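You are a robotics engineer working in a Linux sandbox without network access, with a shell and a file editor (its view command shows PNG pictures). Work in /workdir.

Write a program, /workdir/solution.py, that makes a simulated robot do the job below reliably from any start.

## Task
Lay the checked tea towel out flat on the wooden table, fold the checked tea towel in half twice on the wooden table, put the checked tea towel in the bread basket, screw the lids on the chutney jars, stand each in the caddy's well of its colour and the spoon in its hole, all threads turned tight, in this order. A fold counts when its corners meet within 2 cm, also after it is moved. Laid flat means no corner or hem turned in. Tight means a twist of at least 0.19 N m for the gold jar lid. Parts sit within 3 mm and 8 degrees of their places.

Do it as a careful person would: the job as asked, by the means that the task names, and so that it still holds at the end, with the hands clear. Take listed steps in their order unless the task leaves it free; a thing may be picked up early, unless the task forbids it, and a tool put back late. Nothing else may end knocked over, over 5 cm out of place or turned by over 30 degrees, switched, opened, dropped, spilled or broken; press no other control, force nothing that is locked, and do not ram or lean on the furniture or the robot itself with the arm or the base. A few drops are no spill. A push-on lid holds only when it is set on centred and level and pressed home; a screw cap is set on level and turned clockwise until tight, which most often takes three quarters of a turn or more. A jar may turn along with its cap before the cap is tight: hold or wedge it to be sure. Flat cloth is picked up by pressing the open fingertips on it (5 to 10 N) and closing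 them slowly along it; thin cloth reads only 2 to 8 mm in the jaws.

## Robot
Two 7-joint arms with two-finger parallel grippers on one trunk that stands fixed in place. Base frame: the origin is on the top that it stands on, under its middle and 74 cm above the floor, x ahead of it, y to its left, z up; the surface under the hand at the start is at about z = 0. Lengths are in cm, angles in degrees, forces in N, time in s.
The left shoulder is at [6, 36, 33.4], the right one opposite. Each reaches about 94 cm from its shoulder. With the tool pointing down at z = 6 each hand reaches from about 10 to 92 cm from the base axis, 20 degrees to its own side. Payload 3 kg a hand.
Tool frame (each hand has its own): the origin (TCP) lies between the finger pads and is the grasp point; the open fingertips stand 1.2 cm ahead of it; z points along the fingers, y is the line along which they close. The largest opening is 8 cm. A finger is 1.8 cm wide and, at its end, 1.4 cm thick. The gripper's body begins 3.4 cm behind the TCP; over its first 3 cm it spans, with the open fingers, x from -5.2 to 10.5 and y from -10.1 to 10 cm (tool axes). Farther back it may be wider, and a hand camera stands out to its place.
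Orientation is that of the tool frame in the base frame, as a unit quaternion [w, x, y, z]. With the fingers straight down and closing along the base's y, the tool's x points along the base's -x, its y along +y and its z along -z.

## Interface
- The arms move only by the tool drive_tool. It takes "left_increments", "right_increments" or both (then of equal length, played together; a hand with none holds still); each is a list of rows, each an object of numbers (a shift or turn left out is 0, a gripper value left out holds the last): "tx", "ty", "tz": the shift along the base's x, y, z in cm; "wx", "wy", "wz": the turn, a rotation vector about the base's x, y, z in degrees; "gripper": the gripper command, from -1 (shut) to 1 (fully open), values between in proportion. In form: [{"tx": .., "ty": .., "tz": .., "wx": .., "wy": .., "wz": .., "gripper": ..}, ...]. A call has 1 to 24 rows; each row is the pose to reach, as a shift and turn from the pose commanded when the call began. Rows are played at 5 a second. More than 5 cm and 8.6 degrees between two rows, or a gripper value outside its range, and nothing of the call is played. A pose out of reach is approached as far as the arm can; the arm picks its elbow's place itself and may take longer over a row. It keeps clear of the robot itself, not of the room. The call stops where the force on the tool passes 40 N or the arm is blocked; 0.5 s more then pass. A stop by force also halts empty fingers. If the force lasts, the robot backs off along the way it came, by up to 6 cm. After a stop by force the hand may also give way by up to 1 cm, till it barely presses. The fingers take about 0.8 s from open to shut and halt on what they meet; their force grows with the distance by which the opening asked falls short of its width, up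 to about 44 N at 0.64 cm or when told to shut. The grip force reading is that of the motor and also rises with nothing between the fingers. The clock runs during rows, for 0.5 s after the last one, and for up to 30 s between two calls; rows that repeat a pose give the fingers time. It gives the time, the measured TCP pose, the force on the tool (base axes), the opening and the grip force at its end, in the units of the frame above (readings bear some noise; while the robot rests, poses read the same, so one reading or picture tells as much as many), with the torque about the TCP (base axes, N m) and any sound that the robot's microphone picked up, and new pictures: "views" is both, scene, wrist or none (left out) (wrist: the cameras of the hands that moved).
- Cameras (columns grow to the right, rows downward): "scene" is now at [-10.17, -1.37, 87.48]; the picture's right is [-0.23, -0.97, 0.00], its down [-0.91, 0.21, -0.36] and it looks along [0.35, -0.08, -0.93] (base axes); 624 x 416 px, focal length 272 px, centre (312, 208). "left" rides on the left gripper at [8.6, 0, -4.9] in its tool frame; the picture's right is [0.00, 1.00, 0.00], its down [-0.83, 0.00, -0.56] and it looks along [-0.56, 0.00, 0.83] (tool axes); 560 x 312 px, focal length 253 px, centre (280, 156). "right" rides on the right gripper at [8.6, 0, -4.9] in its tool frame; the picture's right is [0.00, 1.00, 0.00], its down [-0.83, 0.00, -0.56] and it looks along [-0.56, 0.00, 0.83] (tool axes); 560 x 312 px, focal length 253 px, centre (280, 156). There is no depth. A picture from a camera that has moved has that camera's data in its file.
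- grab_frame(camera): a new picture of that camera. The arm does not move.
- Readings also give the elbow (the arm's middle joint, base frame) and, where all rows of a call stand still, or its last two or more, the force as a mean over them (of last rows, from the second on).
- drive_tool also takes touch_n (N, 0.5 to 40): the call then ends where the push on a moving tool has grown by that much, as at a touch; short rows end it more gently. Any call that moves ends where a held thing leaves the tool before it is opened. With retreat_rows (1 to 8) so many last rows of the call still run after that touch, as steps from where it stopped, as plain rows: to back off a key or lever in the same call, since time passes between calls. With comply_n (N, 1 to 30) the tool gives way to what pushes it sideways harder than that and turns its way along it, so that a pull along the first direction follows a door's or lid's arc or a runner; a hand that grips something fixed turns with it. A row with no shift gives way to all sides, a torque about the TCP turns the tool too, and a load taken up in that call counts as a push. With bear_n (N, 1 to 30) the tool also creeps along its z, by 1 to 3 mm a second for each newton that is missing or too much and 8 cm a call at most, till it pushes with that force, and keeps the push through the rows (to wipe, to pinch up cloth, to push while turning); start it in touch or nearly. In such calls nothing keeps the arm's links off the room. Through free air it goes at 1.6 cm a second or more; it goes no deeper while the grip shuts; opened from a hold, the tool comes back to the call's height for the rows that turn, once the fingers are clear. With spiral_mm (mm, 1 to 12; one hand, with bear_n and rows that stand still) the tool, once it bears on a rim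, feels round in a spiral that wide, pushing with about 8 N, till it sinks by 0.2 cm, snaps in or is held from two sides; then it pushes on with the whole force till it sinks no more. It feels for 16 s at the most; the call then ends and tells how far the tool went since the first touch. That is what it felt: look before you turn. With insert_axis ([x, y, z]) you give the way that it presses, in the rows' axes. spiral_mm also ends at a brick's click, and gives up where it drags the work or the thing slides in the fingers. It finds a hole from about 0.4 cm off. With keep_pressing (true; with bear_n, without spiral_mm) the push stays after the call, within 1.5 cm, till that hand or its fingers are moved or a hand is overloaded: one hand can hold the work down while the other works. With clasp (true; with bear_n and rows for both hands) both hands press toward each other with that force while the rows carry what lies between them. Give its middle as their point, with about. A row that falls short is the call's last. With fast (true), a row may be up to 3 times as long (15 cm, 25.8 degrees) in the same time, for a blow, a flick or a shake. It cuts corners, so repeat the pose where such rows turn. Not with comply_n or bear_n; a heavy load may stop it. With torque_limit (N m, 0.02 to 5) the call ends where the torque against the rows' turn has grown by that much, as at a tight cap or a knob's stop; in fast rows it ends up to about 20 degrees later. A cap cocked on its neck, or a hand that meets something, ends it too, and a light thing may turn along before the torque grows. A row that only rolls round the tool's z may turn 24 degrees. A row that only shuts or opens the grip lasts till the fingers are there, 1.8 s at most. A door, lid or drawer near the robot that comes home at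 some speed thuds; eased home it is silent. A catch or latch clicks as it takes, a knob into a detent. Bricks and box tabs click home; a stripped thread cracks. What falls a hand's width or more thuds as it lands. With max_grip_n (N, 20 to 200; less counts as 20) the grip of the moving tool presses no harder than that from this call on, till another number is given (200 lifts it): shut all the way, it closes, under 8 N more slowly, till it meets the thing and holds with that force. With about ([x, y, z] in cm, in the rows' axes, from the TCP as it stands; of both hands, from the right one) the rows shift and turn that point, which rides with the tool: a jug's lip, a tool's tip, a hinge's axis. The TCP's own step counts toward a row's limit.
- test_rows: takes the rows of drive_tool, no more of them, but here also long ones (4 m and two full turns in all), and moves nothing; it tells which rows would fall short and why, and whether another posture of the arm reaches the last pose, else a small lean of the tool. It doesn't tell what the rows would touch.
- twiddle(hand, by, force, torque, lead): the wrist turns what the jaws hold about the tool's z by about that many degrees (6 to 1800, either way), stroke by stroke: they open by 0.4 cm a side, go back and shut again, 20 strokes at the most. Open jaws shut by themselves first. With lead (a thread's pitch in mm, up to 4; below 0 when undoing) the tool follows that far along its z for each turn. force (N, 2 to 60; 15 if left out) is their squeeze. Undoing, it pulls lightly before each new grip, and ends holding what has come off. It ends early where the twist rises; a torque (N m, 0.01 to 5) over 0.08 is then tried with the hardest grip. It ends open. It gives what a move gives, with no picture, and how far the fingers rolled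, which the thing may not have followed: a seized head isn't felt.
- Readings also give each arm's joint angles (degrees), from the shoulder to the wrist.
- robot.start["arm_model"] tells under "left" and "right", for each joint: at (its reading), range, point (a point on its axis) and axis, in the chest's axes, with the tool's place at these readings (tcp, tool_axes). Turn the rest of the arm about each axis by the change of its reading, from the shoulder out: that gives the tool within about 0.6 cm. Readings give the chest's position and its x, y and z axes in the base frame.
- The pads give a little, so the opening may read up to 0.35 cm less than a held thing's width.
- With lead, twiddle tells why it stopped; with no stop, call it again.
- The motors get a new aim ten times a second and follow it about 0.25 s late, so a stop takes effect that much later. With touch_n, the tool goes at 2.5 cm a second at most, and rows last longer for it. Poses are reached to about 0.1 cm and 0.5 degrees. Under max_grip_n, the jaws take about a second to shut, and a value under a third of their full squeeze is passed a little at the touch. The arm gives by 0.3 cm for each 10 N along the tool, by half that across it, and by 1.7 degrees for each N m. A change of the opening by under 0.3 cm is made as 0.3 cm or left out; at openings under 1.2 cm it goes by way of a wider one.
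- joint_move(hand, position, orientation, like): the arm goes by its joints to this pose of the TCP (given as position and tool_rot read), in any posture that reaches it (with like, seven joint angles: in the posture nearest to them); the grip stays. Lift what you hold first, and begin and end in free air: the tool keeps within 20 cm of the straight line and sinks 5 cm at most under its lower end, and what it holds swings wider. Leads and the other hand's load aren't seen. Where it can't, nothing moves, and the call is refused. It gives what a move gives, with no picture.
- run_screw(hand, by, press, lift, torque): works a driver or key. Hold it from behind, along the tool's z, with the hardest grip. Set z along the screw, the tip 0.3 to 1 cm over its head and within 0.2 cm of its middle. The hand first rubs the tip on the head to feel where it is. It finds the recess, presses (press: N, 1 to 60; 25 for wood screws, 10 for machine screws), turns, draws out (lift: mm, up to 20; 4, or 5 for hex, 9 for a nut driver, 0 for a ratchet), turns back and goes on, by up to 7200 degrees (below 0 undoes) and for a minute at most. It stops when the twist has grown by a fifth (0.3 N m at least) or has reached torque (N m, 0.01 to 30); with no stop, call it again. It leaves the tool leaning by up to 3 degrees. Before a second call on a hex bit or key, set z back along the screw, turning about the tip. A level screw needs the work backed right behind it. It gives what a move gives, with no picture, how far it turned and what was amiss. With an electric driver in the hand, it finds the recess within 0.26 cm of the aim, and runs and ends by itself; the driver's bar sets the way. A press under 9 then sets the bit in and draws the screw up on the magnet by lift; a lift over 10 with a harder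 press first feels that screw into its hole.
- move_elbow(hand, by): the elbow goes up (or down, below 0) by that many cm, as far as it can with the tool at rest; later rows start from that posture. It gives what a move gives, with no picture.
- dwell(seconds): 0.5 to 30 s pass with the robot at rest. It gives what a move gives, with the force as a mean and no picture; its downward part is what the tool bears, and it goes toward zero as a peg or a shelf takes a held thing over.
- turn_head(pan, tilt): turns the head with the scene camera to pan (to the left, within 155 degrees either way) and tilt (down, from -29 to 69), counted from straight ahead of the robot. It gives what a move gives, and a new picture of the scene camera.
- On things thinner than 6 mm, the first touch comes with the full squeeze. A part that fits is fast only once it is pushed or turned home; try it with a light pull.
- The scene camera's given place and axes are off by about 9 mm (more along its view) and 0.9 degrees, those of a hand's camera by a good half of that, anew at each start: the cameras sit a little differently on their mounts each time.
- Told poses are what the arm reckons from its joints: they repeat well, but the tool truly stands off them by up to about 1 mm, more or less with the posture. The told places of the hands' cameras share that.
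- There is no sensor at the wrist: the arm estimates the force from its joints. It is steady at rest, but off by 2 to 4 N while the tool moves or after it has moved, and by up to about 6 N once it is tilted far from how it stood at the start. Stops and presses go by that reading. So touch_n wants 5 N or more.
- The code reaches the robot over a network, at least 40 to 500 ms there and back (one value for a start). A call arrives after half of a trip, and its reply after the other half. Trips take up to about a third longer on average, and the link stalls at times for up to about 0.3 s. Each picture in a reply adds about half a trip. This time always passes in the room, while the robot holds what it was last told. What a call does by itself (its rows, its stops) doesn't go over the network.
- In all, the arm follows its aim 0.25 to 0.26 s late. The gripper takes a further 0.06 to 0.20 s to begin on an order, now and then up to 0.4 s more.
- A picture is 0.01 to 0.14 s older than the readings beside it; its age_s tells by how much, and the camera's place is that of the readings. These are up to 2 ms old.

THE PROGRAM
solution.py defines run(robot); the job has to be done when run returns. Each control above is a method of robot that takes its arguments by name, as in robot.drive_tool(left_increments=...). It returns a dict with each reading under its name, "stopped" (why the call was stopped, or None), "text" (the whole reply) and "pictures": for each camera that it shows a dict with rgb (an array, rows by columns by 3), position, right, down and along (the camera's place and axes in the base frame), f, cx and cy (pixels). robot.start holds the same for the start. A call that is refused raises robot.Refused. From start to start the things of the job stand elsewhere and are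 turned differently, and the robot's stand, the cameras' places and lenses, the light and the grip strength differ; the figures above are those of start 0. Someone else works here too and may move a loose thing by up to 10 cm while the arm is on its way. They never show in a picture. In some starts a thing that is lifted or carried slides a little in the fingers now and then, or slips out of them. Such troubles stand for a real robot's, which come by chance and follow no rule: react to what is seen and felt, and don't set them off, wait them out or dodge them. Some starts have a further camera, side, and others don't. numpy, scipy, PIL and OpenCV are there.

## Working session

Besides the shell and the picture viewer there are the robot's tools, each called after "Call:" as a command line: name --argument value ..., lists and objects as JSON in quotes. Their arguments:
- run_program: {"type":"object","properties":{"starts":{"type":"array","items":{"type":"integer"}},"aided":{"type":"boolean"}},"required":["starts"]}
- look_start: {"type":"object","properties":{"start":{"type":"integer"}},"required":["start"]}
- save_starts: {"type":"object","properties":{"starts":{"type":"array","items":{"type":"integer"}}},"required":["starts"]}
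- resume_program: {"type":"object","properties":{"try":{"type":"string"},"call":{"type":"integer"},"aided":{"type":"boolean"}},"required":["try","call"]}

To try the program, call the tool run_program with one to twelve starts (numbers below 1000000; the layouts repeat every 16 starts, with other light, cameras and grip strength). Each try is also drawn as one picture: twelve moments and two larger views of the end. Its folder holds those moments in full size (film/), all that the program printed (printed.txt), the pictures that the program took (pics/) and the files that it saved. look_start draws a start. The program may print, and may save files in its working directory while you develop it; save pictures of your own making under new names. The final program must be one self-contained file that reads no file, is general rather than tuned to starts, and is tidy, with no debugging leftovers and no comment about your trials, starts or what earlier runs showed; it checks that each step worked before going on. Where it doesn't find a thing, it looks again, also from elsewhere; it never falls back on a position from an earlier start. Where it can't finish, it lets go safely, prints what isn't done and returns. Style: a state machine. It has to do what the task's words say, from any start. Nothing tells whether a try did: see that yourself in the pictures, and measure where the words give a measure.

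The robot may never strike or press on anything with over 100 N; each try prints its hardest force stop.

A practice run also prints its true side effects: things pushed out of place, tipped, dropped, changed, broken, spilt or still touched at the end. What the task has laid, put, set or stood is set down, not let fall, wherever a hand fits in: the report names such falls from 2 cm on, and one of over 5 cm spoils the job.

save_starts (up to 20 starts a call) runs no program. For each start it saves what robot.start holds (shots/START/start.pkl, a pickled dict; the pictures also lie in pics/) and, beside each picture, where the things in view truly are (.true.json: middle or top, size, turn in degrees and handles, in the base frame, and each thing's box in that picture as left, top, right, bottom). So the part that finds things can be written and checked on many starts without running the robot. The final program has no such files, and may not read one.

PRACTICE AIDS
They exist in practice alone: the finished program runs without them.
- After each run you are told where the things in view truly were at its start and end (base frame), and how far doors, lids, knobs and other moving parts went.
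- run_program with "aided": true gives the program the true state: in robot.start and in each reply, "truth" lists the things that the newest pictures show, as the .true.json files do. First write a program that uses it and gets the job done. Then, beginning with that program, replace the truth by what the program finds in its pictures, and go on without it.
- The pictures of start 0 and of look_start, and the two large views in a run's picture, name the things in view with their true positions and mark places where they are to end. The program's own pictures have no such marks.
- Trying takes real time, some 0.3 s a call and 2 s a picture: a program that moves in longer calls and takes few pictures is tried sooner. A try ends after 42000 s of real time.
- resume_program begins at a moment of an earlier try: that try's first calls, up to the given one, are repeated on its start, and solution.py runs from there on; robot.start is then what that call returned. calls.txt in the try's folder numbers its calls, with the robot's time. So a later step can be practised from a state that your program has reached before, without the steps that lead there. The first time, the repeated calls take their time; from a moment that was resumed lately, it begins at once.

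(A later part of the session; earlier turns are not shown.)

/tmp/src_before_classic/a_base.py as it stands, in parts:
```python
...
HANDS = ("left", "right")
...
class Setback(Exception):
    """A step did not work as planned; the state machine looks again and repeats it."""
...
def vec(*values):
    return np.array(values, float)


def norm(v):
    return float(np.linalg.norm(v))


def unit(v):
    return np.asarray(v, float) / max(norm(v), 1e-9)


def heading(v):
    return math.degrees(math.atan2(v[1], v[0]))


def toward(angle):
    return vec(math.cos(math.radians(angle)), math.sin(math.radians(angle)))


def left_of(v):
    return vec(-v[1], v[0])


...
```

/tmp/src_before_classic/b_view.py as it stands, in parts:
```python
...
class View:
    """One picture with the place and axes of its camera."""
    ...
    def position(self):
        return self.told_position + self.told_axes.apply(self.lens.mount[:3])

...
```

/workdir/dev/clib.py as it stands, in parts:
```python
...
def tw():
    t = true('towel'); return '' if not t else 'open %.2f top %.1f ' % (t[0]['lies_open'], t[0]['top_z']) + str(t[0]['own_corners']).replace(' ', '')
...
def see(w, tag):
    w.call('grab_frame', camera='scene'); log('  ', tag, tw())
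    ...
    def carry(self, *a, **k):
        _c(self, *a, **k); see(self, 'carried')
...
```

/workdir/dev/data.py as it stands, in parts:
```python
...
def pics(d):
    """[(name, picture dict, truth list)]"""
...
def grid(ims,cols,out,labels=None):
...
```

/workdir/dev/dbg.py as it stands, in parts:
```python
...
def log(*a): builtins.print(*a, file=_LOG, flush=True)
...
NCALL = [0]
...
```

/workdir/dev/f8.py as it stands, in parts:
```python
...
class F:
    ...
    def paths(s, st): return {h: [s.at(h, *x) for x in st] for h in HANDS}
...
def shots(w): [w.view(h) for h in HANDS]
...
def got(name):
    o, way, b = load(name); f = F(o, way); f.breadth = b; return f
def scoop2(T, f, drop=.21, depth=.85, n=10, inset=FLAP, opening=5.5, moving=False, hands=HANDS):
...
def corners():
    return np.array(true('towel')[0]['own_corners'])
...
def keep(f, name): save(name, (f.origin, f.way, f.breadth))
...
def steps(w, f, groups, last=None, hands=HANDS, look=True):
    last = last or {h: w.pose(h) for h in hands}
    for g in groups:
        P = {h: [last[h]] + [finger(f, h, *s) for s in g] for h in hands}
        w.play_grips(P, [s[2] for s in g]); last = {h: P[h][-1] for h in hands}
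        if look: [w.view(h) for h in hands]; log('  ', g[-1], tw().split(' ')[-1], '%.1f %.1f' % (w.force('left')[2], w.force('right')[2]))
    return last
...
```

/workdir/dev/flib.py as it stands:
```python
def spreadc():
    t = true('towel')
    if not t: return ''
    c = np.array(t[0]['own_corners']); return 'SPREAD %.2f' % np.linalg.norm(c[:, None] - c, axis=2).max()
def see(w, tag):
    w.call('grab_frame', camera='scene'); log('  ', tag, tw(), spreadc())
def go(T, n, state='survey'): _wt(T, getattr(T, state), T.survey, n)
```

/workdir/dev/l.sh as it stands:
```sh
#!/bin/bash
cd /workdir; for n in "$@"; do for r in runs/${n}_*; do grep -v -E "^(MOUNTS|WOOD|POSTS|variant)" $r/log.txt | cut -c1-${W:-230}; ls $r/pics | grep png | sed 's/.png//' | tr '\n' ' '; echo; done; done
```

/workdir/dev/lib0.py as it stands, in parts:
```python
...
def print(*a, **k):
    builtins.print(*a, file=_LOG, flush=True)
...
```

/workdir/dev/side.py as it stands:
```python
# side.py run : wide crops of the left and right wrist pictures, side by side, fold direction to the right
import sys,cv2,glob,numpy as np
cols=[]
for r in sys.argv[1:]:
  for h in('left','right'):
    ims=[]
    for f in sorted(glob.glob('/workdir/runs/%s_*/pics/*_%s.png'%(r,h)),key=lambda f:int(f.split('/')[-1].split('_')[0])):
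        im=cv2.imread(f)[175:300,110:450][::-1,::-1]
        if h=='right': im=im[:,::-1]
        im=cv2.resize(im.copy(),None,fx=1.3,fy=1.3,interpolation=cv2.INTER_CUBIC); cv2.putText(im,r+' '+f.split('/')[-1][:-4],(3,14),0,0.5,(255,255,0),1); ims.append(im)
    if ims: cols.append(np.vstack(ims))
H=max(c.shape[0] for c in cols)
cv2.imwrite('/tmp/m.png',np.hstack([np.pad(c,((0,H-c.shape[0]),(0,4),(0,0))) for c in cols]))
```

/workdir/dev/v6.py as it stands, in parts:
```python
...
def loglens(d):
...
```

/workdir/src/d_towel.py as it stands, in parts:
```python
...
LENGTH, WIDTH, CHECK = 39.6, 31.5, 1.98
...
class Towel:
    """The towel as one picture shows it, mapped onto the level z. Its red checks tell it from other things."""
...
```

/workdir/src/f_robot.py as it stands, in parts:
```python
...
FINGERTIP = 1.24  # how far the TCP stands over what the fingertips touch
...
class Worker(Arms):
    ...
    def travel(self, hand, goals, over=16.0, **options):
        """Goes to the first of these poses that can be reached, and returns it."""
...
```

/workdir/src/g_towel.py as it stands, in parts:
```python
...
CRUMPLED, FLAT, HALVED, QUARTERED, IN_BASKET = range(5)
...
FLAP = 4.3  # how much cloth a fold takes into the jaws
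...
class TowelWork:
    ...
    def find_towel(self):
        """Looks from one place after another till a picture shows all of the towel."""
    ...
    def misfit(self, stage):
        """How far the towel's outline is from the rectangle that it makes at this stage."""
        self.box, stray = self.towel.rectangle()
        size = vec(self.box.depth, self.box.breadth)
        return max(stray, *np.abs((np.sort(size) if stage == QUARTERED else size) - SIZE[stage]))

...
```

View /tmp/m.png

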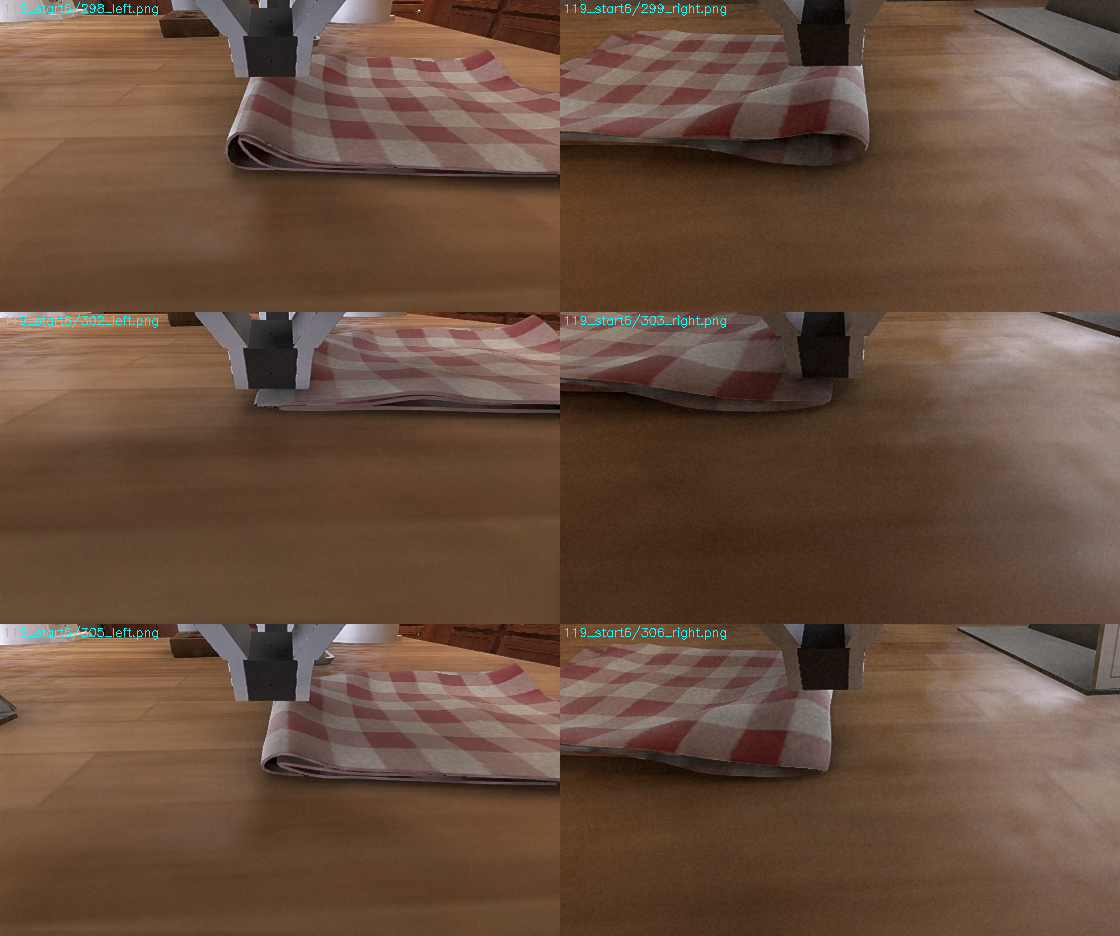

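```bash
cd /workdir
for s in 3 6 7 11; do echo == $s; awk '/^fold_once/{f=1} f&&/far_edge|holds|wiped|scoop/{print} /^survey/&&f{exit}' runs/114_start$s/log.txt | cut -c1-170; grep -B3 '^fold_once' runs/114_start$s/log.txt | grep -A1 look | cut -c1-170; done
```

```text
== 3
   scoop l [47.99 48.61] w0.25 r [47.72 12.61] w0.22
   far_edge [60.8  30.01] -> [63.31 29.79] 0.2 open 0.60 top 19.5 [[45.3,10.6,18.1],[63.0,10.3,0.5],[62.8,49.1,0.1],[45.7,49.5,17.3]]
   far_edge [63.31 29.79] -> [62.96 29.7 ] 0.8 open 0.50 top 7.7 [[56.4,10.3,6.4],[63.0,10.3,0.5],[62.5,49.1,0.1],[56.3,49.3,5.6]]
   holds [58.4  48.14] [58.91 12.14]
   far_edge [62.96 30.2 ] -> [62.49 30.56] 2.7 open 0.49 top 3.3 [[58.9,10.2,2.0],[63.1,10.3,0.5],[61.4,49.3,0.5],[58.3,49.0,1.2]]
   wiped open 0.49 top 2.0 [[61.6,10.2,1.7],[63.1,10.3,0.5],[62.0,49.3,0.1],[62.3,48.6,2.0]] SPREAD 39.13
   look l True [59.3  30.02] 31.9x39.5 y-0.4 s0.63 e0.91 (74.4,10.1|0.89) (74.9,49.7|0.88) (43.5,10.2|0.84) (43.8,50.0|0.83) 
         open 1.00 top 1.0 [[43.6,10.8,0.1],[74.4,10.2,0.5],[74.9,49.5,0.1],[43.9,49.6,0.2]] 
== 6
   scoop l [48.34 48.21] w0.24 r [48.1  12.21] w0.24
   far_edge [61.16 29.62] -> [63.56 28.7 ] -1.1 open 0.60 top 19.5 [[45.7,9.9,18.3],[63.0,9.3,0.1],[63.4,48.0,0.1],[46.0,48.9,17.3]]
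   far_edge [63.56 28.7 ] -> [63.42 28.77] -0.2 open 0.50 top 7.7 [[56.2,9.0,6.5],[63.1,9.3,0.1],[63.1,47.9,0.1],[57.1,48.0,5.4]]
   holds [59.2  47.29] [59.06 11.29]
   far_edge [63.43 29.27] -> [65.06 29.01] -5.8 open 0.49 top 3.5 [[59.0,9.0,2.2],[63.0,9.1,0.1],[63.5,47.8,0.1],[59.2,48.0,1.2]]
   wiped open 0.50 top 2.1 [[61.9,9.1,1.8],[63.3,9.2,0.1],[63.5,47.9,0.1],[63.8,47.5,2.1]] SPREAD 38.87
   look l True [59.66 29.63] 31.8x39.4 y-0.4 s0.51 e0.91 (74.7,9.5|0.88) (75.6,49.0|0.85) (43.9,9.8|0.84) (44.2,49.5|0.82) 
         open 0.99 top 1.0 [[44.0,10.2,0.1],[74.8,9.5,0.1],[75.1,48.8,0.1],[44.2,49.0,0.1]] 
== 7
   scoop l [47.67 48.28] w0.24 r [47.6  12.28] w0.24
   far_edge [60.58 29.75] -> [62.97 29.24] -0.2 open 0.57 top 19.2 [[45.2,10.2,18.0],[62.4,10.0,0.5],[62.7,48.7,0.1],[45.3,49.2,17.3]]
   far_edge [62.97 29.24] -> [62.7  29.37] -0.2 open 0.50 top 7.4 [[56.0,9.7,6.2],[62.4,10.0,0.5],[62.4,48.7,0.1],[56.2,48.5,5.5]]
   holds [58.47 47.89] [58.34 11.89]
   far_edge [62.71 29.87] -> [60.06 29.42] 8.4 open 0.50 top 3.2 [[58.2,9.8,2.0],[62.5,10.0,0.7],[62.4,48.8,0.1],[58.5,48.6,1.4]]
   wiped open 0.50 top 1.8 [[61.6,9.7,1.7],[62.6,10.0,0.6],[62.4,48.8,0.1],[62.6,48.3,1.8]] SPREAD 39.14
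   look l True [59.08 29.76] 31.9x39.2 y-0.1 s0.79 e0.91 (74.7,49.6|0.88) (74.3,9.9|0.86) (43.5,49.4|0.84) (43.9,9.6|0.64) 
         open 0.99 top 1.1 [[43.8,10.4,0.2],[74.2,10.0,0.5],[74.6,49.3,0.1],[43.7,49.1,0.1]] 
== 11
   scoop l [48.1  48.08] w0.25 r [48.01 12.08] w0.25
   far_edge [61.   29.55] -> [63.87 28.91] -0.0 open 0.60 top 19.4 [[45.7,9.8,18.1],[63.3,9.5,0.3],[63.6,48.5,0.1],[45.8,48.9,17.2]]
   far_edge [63.87 28.91] -> [63.51 28.97] 0.8 open 0.50 top 7.5 [[56.9,9.1,6.1],[63.4,9.5,0.3],[63.2,48.4,0.1],[57.0,48.3,5.5]]
   holds [58.95 47.41] [59.46 11.41]
   wiped open 0.51 top 2.0 [[61.9,9.3,2.0],[63.4,9.4,0.3],[64.2,48.1,0.1],[63.8,47.9,1.9]] SPREAD 38.91
   look l True [59.5  29.55] 31.7x39.3 y-0.1 s0.54 e0.92 (74.9,9.8|0.88) (75.0,49.4|0.87) (43.8,9.8|0.87) (43.9,49.3|0.86) 
         open 0.99 top 0.9 [[43.9,10.2,0.1],[75.0,10.0,0.3],[75.0,49.5,0.1],[43.9,49.1,0.1]] 
```

```bash
cd /workdir && cat >> dev/f8.py <<'E'
HOLDS1 = {"left": (LENGTH / 2 - 1.3, 0, 0), "right": (2.3 - LENGTH / 2, 8, -15)}
def first(T, name):
    w = T.worker; T.find_towel(); T.misfit(FLAT); b = T.box
    f = F(b.centre - WIDTH / 2 * b.ahead, b.ahead, HOLDS1); f.breadth = LENGTH
    for hand, z in zip(HANDS, (13, 8)): w.travel(hand, f.at(hand, FLAP - 2.75, z, 0), over=z + 2, opening=5.5)
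    at = f.at; f.at = lambda h, a, z, d=0: at(h, a, z, d); scoop2(T, f, .11); f.at = at
    w.carry(**f.paths([(FLAP, 8, 0), (2.5, 11.1, .5), (2.0, 18.5, 1)]), step=2.5); shots(w); see(w, 'top')
    radius = WIDTH / 2 - FLAP; c = corners(); c = c[np.argsort(c[:, 2])[:2], :2]; c = c[np.argsort(c[:, 1])]
    f.way = left_of(unit(c[0] - c[1])); f.origin = c.mean(axis=0) - WIDTH / 2 * f.way
    for st in ((0.05, 1.17), (0.43, 0.94), (0.78, 0.48)):
        w.carry(**f.paths([(st[0] * radius, FINGERTIP + st[1] * radius)]), step=2.0); shots(w); log('  ', st, tw())
    w.carry(**f.paths([(radius - 0.8, 4.3), (radius - .3, 3.3)]), step=2.0); shots(w); log('   low', tw()); log('LOW call', NCALL[0])
    f.origin = f.origin + radius * f.way; keep(f, name); return f
def got1(name): f = got(name); f.holds = HOLDS1; return f
def lsteps(w, f, groups, layers):
    steps(w, f, [[(*s[:4], False, layers) for s in g] for g in groups])
E
cat > dev/resume.txt <<'E'
114_start6 1 1 152 f=first(T,'m6'); lsteps(T.worker,f,[[(-.9,1.8,1.5,0)],[(-1.4,1.8,4,0),(-1.8,1.8,6,0),(-1.8,1.8,8,0),(-1.8,1.8,8,0)],[(-1.8,.6,8,3),(-.6,.6,7,4),(.6,.6,6,4)],[(1.4,.6,5,4),(2.2,.6,4.2,4)],[(3,.6,3.4,4),(3.8,.4,2.7,4)],[(4,0,2.7,4),(4,-.25,2.7,4),(4,-.25,2.7,4)],[(4,1,2.7,4),(3,2.5,6,4)]],2); see(w,'end')
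E
echo 0 > dev/variant.txt; dev/build.sh dev/clib.py dev/flib.py dev/f8.py src/z_main.py dev/full.py dev/r5.py
```

```text
(no output)
```

Call:
resume_program --try "114_start6" --call 152 --aided true

```text
start 6: the program ran to its end; ended at 291 s after 15 calls; force stops 1, the hardest at 50 N; side effects: naan towel is still touched; picture: runs/120_start6/film.png
truly, at the start (base frame, cm): checked tea towel middle [22.6, -24.2, 1.8], its own corners [[19.6, -16.6, 0.1], [14.1, -22.2, 2.0], [29.0, -35.4, 0.3], [36.9, -20.6, 0.1]], 31% lying open; wooden table top [36.9, -26.2, 0.0], turned -90.0 degrees; bread basket top [22.2, -57.5, 0.5], turned -87.0 degrees; wooden caddy middle [20.6, 4.2, 1.2], turned -80.0 degrees; cilantro chutney jar middle [31.3, 18.7, 3.0], turned -92.0 degrees; tomato chutney jar middle [23.5, 18.9, 3.0], turned -92.0 degrees; chutney spoon middle [19.5, 15.8, 6.3], turned -92.0 degrees; gold jar lid middle [15.7, 19.1, 1.1], turned -92.0 degrees; gold jar lid middle [7.9, 19.3, 1.1], turned -92.0 degrees; leaflet middle [63.0, -21.8, 13.3], turned -87.0 degrees; bread basket middle [22.2, -57.5, 2.0], turned -87.0 degrees
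truly, at the end (base frame, cm): checked tea towel middle [54.8, 23.8, 3.2], its own corners [[45.7, 9.8, 18.3], [64.3, 2.5, 0.1], [71.2, 41.3, 0.1], [40.1, 42.2, 0.1]], 80% lying open; wooden table top [36.9, -26.2, 0.0], turned -90.0 degrees; bread basket top [22.2, -57.5, 0.5], turned -87.0 degrees; wooden caddy middle [20.6, 4.2, 1.2], turned -80.0 degrees; cilantro chutney jar middle [31.3, 18.7, 3.0], turned -92.0 degrees; tomato chutney jar middle [23.5, 18.9, 3.0], turned -92.0 degrees; chutney spoon middle [19.5, 15.8, 6.3], turned -92.0 degrees; gold jar lid middle [15.7, 19.1, 1.1], turned -92.0 degrees; gold jar lid middle [7.9, 19.3, 1.1], turned -92.0 degrees; narrow dish middle [19.6, 19.0, 1.3], turned -92.0 degrees; leaflet middle [63.0, -21.8, 13.3], turned -87.0 degrees
```

```bash
cd /workdir; dev/l.sh 120 | tail -n +2; python3 dev/side.py 120
```

```text
   look l True [59.7  29.62] 31.7x39.4 y-0.3 s0.48 e0.91 (74.9,9.5|0.86) (75.6,49.1|0.84) (44.3,49.6|0.83) (44.0,9.8|0.79) 
         open 0.99 top 1.0 [[44.0,10.2,0.1],[74.8,9.5,0.1],[75.1,48.8,0.1],[44.2,49.0,0.1]] 
   press l F8.7 dz0.04 r0.38 r F4.8 dz0.00 r-0.12
  STOP 286.6 stopped in row 4 (left hand): the force on the tool passed its limit at 50 N (the readings are from after the stop); the commanded pose is n
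   closed False l z1.41 r1.30 F1.5 T-0.10 w4.83 | r z1.47 r-1.28 F1.3 T-0.03 w4.36 |
   scooped l z3.34 r-0.00 F-0.8 T-0.04 w0.00 | r z3.33 r0.11 F-0.6 T0.04 w0.23 |
SETBACK the left hand has no hold on the towel
end call 167
183_left 187_left 198_left 199_right 
```

View /tmp/m.png

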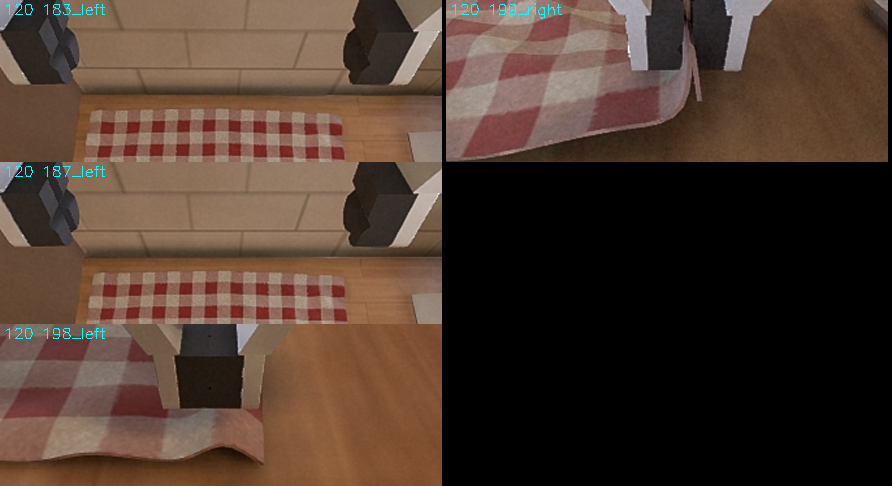

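```bash
cd /workdir && sed -i 's/scoop2(T, f, .11); f.at = at/scoop2(T, f, .12, .47); f.at = at/' dev/f8.py && echo 0 > dev/variant.txt; dev/build.sh dev/clib.py dev/flib.py dev/f8.py src/z_main.py dev/full.py dev/r5.py
```

```text
(no output)
```

Call:
resume_program --try "114_start6" --call 152 --aided true

```text
start 6: the program ran to its end; ended at 320 s after 52 calls; force stops 0; side effects: none; picture: runs/121_start6/film.png
truly, at the start (base frame, cm): checked tea towel middle [22.6, -24.2, 1.8], its own corners [[19.6, -16.6, 0.1], [14.1, -22.2, 2.0], [29.0, -35.4, 0.3], [36.9, -20.6, 0.1]], 31% lying open; wooden table top [36.9, -26.2, 0.0], turned -90.0 degrees; bread basket top [22.2, -57.5, 0.5], turned -87.0 degrees; wooden caddy middle [20.6, 4.2, 1.2], turned -80.0 degrees; cilantro chutney jar middle [31.3, 18.7, 3.0], turned -92.0 degrees; tomato chutney jar middle [23.5, 18.9, 3.0], turned -92.0 degrees; chutney spoon middle [19.5, 15.8, 6.3], turned -92.0 degrees; gold jar lid middle [15.7, 19.1, 1.1], turned -92.0 degrees; gold jar lid middle [7.9, 19.3, 1.1], turned -92.0 degrees; leaflet middle [63.0, -21.8, 13.3], turned -87.0 degrees; bread basket middle [22.2, -57.5, 2.0], turned -87.0 degrees
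truly, at the end (base frame, cm): checked tea towel middle [55.9, 28.6, 0.3], its own corners [[62.3, 9.6, 1.9], [64.2, 9.5, 0.1], [62.7, 48.3, 0.1], [63.4, 47.9, 1.4]], 50% lying open; wooden table top [36.9, -26.2, 0.0], turned -90.0 degrees; bread basket top [22.2, -57.5, 0.5], turned -87.0 degrees; wooden caddy middle [20.6, 4.2, 1.2], turned -80.0 degrees; cilantro chutney jar middle [31.3, 18.7, 3.0], turned -92.0 degrees; tomato chutney jar middle [23.5, 18.9, 3.0], turned -92.0 degrees; chutney spoon middle [19.5, 15.8, 6.3], turned -92.0 degrees; gold jar lid middle [15.7, 19.1, 1.1], turned -92.0 degrees; gold jar lid middle [7.9, 19.3, 1.1], turned -92.0 degrees; leaflet middle [68.1, 21.0, -20.2], turned -90.0 degrees; leaflet middle [63.0, -21.8, 13.3], turned -87.0 degrees; grey drying tray middle [40.9, 18.0, -31.8], turned -90.0 degrees
```

```bash
cd /workdir; dev/l.sh 121 | tail -n +4; python3 dev/side.py 121; python3 - <<'E'
import cv2,numpy as np
im=cv2.imread('/tmp/m.png'); h=162; w=446
L=im[2*h:,:w]; R=im[:,w:]; n=min(len(L),len(R)); a=np.hstack([L[:n],R[:n]])[2*h:]; k=len(a)//h; m=(k+1)//2
b=np.pad(a,((0,2*m*h-len(a)),(0,0),(0,0))); cv2.imwrite('/tmp/m.png',cv2.resize(np.hstack([b[:m*h],b[m*h:]]),None,fx=.85,fy=.85))
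E
```

```text
   press l F9.8 dz0.02 r0.30 r F9.5 dz-0.02 r-0.20
   closed True l z1.38 r2.84 F12.7 T-0.16 w0.25 | r z1.46 r-2.48 F10.2 T-0.32 w0.30 |
   scooped l z3.02 r-0.24 F-1.7 T-0.27 w0.24 | r z3.04 r0.01 F1.8 T0.10 w0.27 |
   top open 0.60 top 19.4 [[45.7,10.1,18.1],[63.3,9.6,0.1],[63.3,48.2,0.1],[46.0,49.0,17.2]] SPREAD 46.30
   (0.05, 1.17) open 0.52 top 15.7 [[48.0,9.1,14.5],[63.5,9.4,0.1],[62.7,48.1,0.1],[48.0,48.2,13.4]]
   (0.43, 0.94) open 0.50 top 12.9 [[52.5,9.2,11.7],[63.5,9.4,0.1],[62.7,48.1,0.1],[52.5,48.1,10.7]]
   (0.78, 0.48) open 0.50 top 7.7 [[56.4,9.2,6.5],[63.5,9.4,0.1],[62.7,48.1,0.1],[56.4,48.1,5.4]]
   low open 0.50 top 4.3 [[58.6,9.2,3.1],[63.6,9.3,0.1],[62.7,48.1,0.1],[58.7,48.2,2.1]]
LOW call 182
   (-0.9, 1.8, 1.5, 0, False, 2) [[57.6,8.9,1.1],[63.6,9.3,0.1],[62.7,48.1,0.1],[58.2,48.0,2.3]] -0.1 2.5
   (-1.8, 1.8, 8, 0, False, 2) [[57.6,8.9,1.1],[63.6,9.3,0.1],[62.7,48.1,0.1],[58.1,48.2,1.0]] 0.0 2.0
   (0.6, 0.6, 6, 4, False, 2) [[59.1,9.2,1.0],[63.7,9.3,0.1],[62.7,48.1,0.1],[59.7,48.1,1.0]] -0.5 2.9
   (2.2, 0.6, 4.2, 4, False, 2) [[60.6,9.3,1.0],[63.9,9.3,0.1],[62.7,48.2,0.1],[62.4,47.7,2.1]] 0.2 0.4
   (3.8, 0.4, 2.7, 4, False, 2) [[61.0,9.6,1.2],[64.2,9.5,0.1],[62.7,48.3,0.1],[63.6,47.9,0.9]] 0.7 2.4
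   (4, -0.25, 2.7, 4, False, 2) [[61.0,9.5,0.7],[64.3,9.5,0.1],[62.8,48.3,0.1],[63.9,47.9,0.3]] 6.8 8.2
   (3, 2.5, 6, 4, False, 2) [[62.3,9.6,1.9],[64.2,9.5,0.1],[62.7,48.3,0.1],[63.4,47.9,1.4]] -0.2 1.7
   end open 0.50 top 1.9 [[62.3,9.6,1.9],[64.2,9.5,0.1],[62.7,48.3,0.1],[63.4,47.9,1.4]] SPREAD 38.83
end call 204
184_left 187_left 198_left 199_right 202_left 203_right 204_scene 206_left 207_right 209_left 210_right 212_left 213_right 215_left 216_right 218_left 219_right 221_left 222_right 224_left 225_right 227_left 228_right 231_left 232_right 234_left 235_right 237_left 238_right 239_scene 
```

View /tmp/m.png

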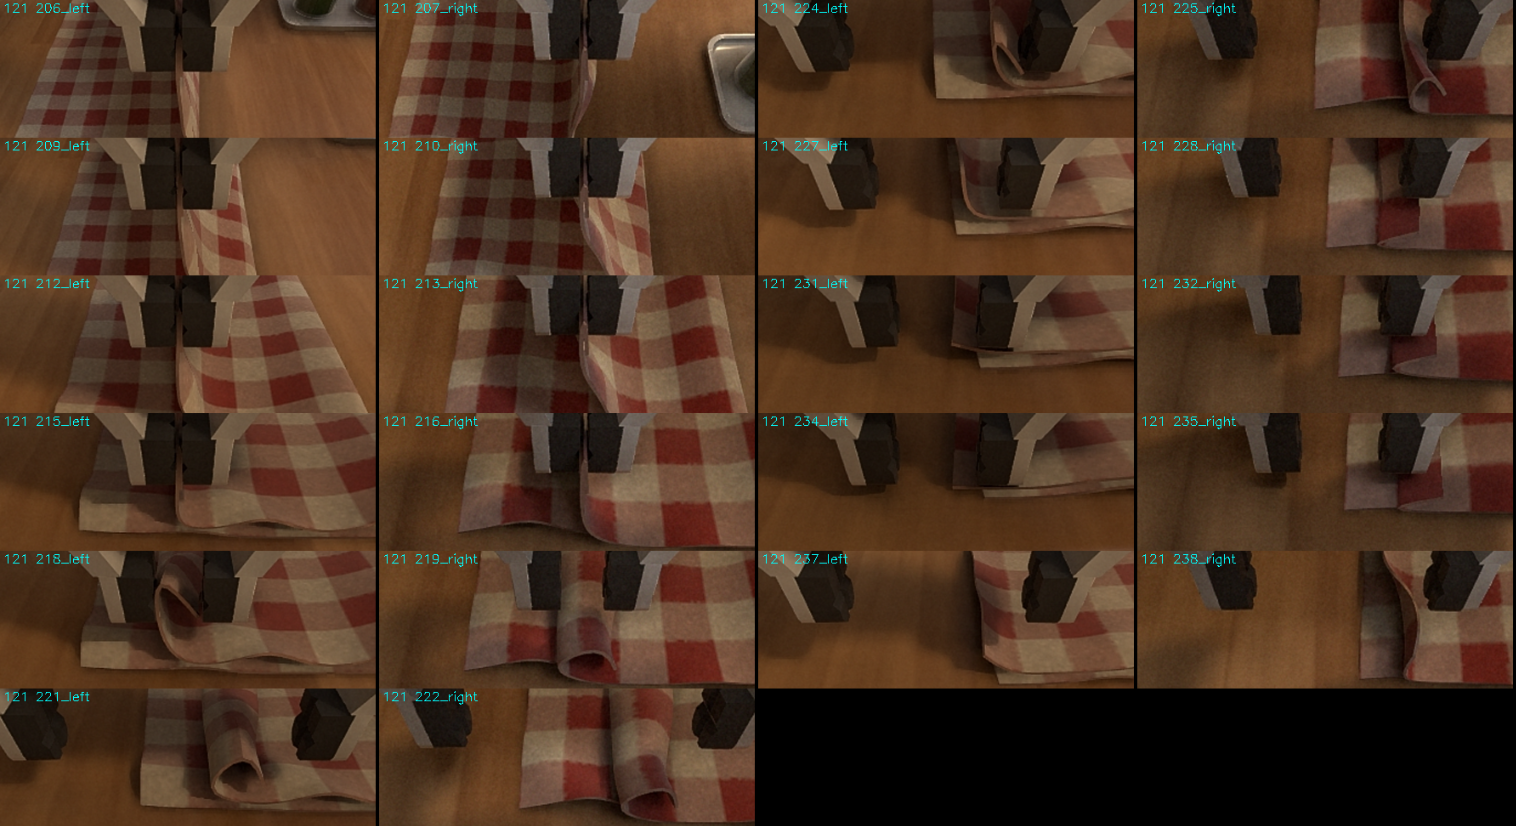

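```bash
cd /workdir
cat dev/env.py dev/v8.py dev/data.py; sed -n 62,82p src/d_towel.py
```

```text
import sys,glob; sys.path.insert(0,'/workdir/dev')
from data import pics,grid
for _f in sorted(glob.glob('/workdir/src/[a-y]_*.py')): exec(compile(open(_f).read(),_f,'exec'))
np.set_printoptions(precision=2,suppress=True,linewidth=200)
def tt(T,name): return [t for t in T if name in t['name'] and 'centre' in t]
exec(open('/workdir/dev/v6.py').read().split("if __name__=='__main__':\n  ims")[0])
ims=[];lab=[]
for d in sys.argv[1:]:
    P=pics('runs/'+d); L=loglens(d); k=[i for i,p in enumerate(P) if 'scene' in p[0]][-1]
    for n,p,t in [P[k-9]]+P[k-6:k-2]+[P[k+1]]:
        v=View(p,L[n.split('_')[1]]); tw=tt(t or [],'towel'); lo,hi=(42,10),(68,42)
        T=Towel(v,vec(55,28),last_row=np.inf); ims.append(draw(v,T,lo,hi,.1,tw[0]['own_corners'] if tw else None,.5)); lab.append(d[9:]+' '+n)
grid(ims,6,'/tmp/m.png',lab)
import json,pickle,glob,os,re,numpy as np,cv2
def pics(d):
    """[(name, picture dict, truth list)]"""
    times={int(l.split()[0]):float(l.split()[1]) for l in open(d+'/calls.txt') if l[0].isdigit()}
    T=pickle.load(open(d+'/truth.pkl','rb')) if os.path.exists(d+'/truth.pkl') else None
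    out=[]
    for f in sorted(glob.glob(d+'/pics/*.png')):
        n=os.path.basename(f)[:-4]; k=int(n.split('_')[0])
        if k==0: continue
        j=json.load(open(f[:-4]+'.json')); j['rgb']=cv2.imread(f)[...,::-1].copy()
        out.append([n,j,None,k])
    if T:
        G=[t[1] for t in T if t[0] is None]
        if len(G)==len(out)-1 and len(out)>10: G.insert(10,G[9])
        for o,g in zip(out,G): o[2]=g
    return [o[:3] for o in out]
def grid(ims,cols,out,labels=None):
    h=max(i.shape[0] for i in ims); w=max(i.shape[1] for i in ims); R=(len(ims)+cols-1)//cols
    M=np.zeros((R*h,cols*w,3),np.uint8)
    for k,i in enumerate(ims):
        if i.ndim==2: i=np.dstack([i]*3)
        i=np.ascontiguousarray(np.clip(i,0,255).astype(np.uint8)[...,::-1])
        if labels: cv2.putText(i,str(labels[k]),(2,11),0,.4,(255,255,0))
        M[k//cols*h:k//cols*h+i.shape[0],k%cols*w:k%cols*w+i.shape[1]]=i
    cv2.imwrite(out,M)
        self.centre = grid.xy[self.mask > 0].mean(axis=0)
        self.area = self.mask.sum() * grid.cell ** 2
        self.in_sight = cv2.erode(seen.astype(np.uint8), grid.disc(0.7), borderValue=0)
        self.whole = bool(self.in_sight[contour[:, 0, 1], contour[:, 0, 0]].all())

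    def cloth_around(self, spots, red, yellow, seen):
        """Cloth is less yellow than the wood next to it, even where that shines."""
        grid = self.grid
        distance = ndimage.distance_transform_edt(spots == 0) * grid.cell
        core = cv2.morphologyEx(spots, cv2.MORPH_CLOSE, grid.disc(2.4)) > 0
        shade = yellow - 0.6 * np.maximum(red - yellow - 0.15, 0)
        cloth = grid.mean_where(shade, core & (cv2.dilate(spots, grid.disc(0.3)) == 0), 2.0)
        shade = np.minimum(shade - cloth, 0.3)
        wood = grid.mean_over(cv2.dilate(grid.mean_over(shade * seen, 0.4), grid.disc(1.5)), 0.8)
        for _ in range(3):
            mask = seen & (((shade < wood / 2) & (distance < 3.4)) | (core & (shade < 0.09)))
            mask = cv2.morphologyEx(mask.astype(np.uint8), cv2.MORPH_OPEN, grid.disc(0.15))
            bare = seen & (ndimage.binary_fill_holes(cv2.dilate(mask, grid.disc(0.3))) == 0) & (shade > 0.02)
            wood = grid.mean_where(shade, bare, 0.6)
        return mask
```

```bash
cd /workdir && cat dev/v6.py | head -30; cat >> src/d_towel.py <<'E'


def fit_end(outline, end, way, breadth):
    """Fits the end of a strip of this breadth to points of its outline; returns its middle and the way toward it."""
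    for _ in range(12):
        along, across = ((outline - end) @ np.array([way, left_of(way)]).T).T
        side, front = np.sign(across), along > np.abs(across) - breadth / 2
        gaps = np.where(front, along, np.abs(across) - breadth / 2)
        used = (along > -10) & (np.abs(gaps) < 4) & (np.hypot(along, np.abs(across) - breadth / 2) > 2)
        if min((used & front).sum(), (used & ~front).sum()) < 15:
            raise Setback("the edge to fold onto is not to be seen")
        slopes = np.c_[front, ~front * side, np.where(front, -across, side * along)]
        weights = used / np.sqrt(np.maximum(np.abs(gaps), 0.15))
        ahead, left, turn = np.linalg.lstsq(slopes * weights[:, None], gaps * weights, rcond=None)[0]
        end, way = end + ahead * way + left * left_of(way), toward(heading(way) + math.degrees(turn))
    return end, way
E
cat > dev/v9.py <<'E'
exec(open('/workdir/dev/v6.py').read().split("if __name__=='__main__':\n  ims")[0])
fold=int(sys.argv[1]); ims=[];lab=[]
for d in sys.argv[2:]:
    P=pics('runs/'+d); L=loglens(d); seen=0
    for a,b in zip(P,P[1:]):
        if 'left' not in a[0] or 'right' not in b[0] or not tt(b[2] or [],'towel'): continue
        c=np.array(tt(b[2],'towel')[0]['own_corners']); c=c[np.argsort(c[:,2])]
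        if c[1,2]>2.5 or c[2,2]<5 or (norm(c[0]-c[1])<4)!=(fold==2) or a[1]['position'][2]>36: continue
        if fold==2: way=vec(0,1); B=16.0; true=c[0,:2]-vec(B/2,0)
        else: way=vec(1,0); B=LENGTH; true=c[:2,:2].mean(0)
        guess=true+vec(.8,-.8); pts={}
        for h,p in(('left',a),('right',b)):
            v=View(p[1],L[h]); T=Towel(v,guess,B/2+12,z=.25,last_row=np.inf)
            if not T.found: continue
            o=T.outline[T.grid.at(T.in_sight,T.outline)>.9]; pts[h]=o
            rel=o-v.position[:2]; pts[h]=o[np.abs(rel@left_of(way))<1.3*v.position[2]+4]
        try: e,w=fit_end(np.concatenate(list(pts.values())),guess,way,B)
        except Setback: print(d,a[0],'none'); continue
        if fold==2: k=e-B/2*left_of(w); print(d[4:],a[0],'z%.0f'%c[2,2],'head %.1f'%heading(w),'open corner - c2',k-c[0,:2],'c3-c2',c[1]-c[0])
        else: q=c[:2][np.argsort(c[:2,1])]; print(d[4:],a[0],'z%.0f'%c[2,2],'err',e-true,'%.1f'%(heading(w)-heading(q[1]-q[0])+90))
        im=np.zeros((300,300,3),np.uint8); S=300/(B+14); X=lambda p:tuple(int(x) for x in (150+S*(p-true)*vec(1,-1)))
        for h,col in(('left',(255,80,80)),('right',(80,255,80))):
            for p in pts.get(h,[]): cv2.circle(im,X(p),1,col,-1)
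        q=[e+s*B/2*left_of(w)-t*w for s,t in((1,10),(1,0),(-1,0),(-1,10))]
        for u,v_ in zip(q,q[1:]): cv2.line(im,X(u),X(v_),(255,255,255))
        for p in c[:2]: cv2.circle(im,X(p[:2]),3,(255,255,0))
        ims.append(im); lab.append(d[9:]+' '+a[0])
grid(ims[:15],5,'/tmp/m.png',lab)
E
python3 dev/v9.py 2 114_start{0,1,3,6,7,10,11}
```

```text
# usage: v6.py cols run[:a-b,c]... : maps of towel pictures using logged mounts
exec(open('/workdir/dev/v4.py').read().split("if __name__")[0])
import sys,warnings; warnings.simplefilter('ignore')
def loglens(d):
    L={h:Lens() for h in HANDS}
    for line in open('runs/%s/log.txt'%d):
        k,_,v=line.partition(' ')
        if k=='MOUNTS':
            for l,m in zip(L.values(),eval(v)): l.mount=np.array(m)
        if k=='WOOD':
            for l,m in zip(L.values(),eval(v)): l.wood=np.array(m)
    return L
if __name__=='__main__':
  ims=[];lab=[]
  for d in sys.argv[2:]:
    d,*sel=d.split(':'); P=pics('runs/'+d); L=loglens(d)
    for n,p,t in P:
        k=int(n.split('_')[0])
        if 'scene' in n or (sel and not any(int(a.split('-')[0])<=k<=int(a.split('-')[-1]) for a in sel[0].split(','))) or (not sel and k<56): continue
        if not sel and p['position'][2]<25: continue
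        v=View(p,L[n.split('_')[1]]); c=v.ground(vec(280,115),0); tw=tt(t or [],'towel')
        lo,hi=((34,0),(80,52)) if c[1]>0 else (c-(23,26),c+(23,26))
        T=Towel(v,(vec(*lo)+hi)/2); ims.append(draw(v,T,lo,hi,.17,tw[0]['own_corners'] if tw else None,.5)); lab.append(d[:3]+'/'+d[9:]+' '+n)
  grid(ims,int(sys.argv[1]),'/tmp/m.png',lab)
start0 385_left z25 head 81.3 open corner - c2 [ 2.15 -0.18] c3-c2 [ 1.3 -1.5  1.5]
start0 388_left z7 head 79.2 open corner - c2 [ 1.72 -0.32] c3-c2 [ 1.3 -1.6  1.6]
start1 378_left z25 head 83.9 open corner - c2 [ 0.74 -0.  ] c3-c2 [ 0.1 -0.3  1.3]
start1 381_left z7 head 84.1 open corner - c2 [0.32 0.22] c3-c2 [ 0.1 -0.2  1.3]
start3 267_left z25 head 83.5 open corner - c2 [ 1.42 -0.14] c3-c2 [ 1.1 -0.9  1.2]
start3 270_left z8 head 81.8 open corner - c2 [ 2.59 -0.38] c3-c2 [ 1.1 -0.9  1.2]
start6 250_left z16 head 83.2 open corner - c2 [1.58 0.27] c3-c2 [ 1.1 -0.6  1.3]
start7 240_left z16 head 82.8 open corner - c2 [ 0.83 -0.22] c3-c2 [ 0.7 -0.7  1.1]
start10 275_left z25 head 87.4 open corner - c2 [ 0.9  -0.01] c3-c2 [ 0.4 -0.6  1.2]
start10 278_left z7 head 85.4 open corner - c2 [ 1.02 -0.24] c3-c2 [ 0.6 -0.6  1.2]
start11 266_left z25 head 81.1 open corner - c2 [0.55 0.11] c3-c2 [ 0.3 -0.4  1.1]
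start11 269_left z8 head 78.9 open corner - c2 [ 0.74 -0.28] c3-c2 [ 0.3 -0.5  1.1]
```

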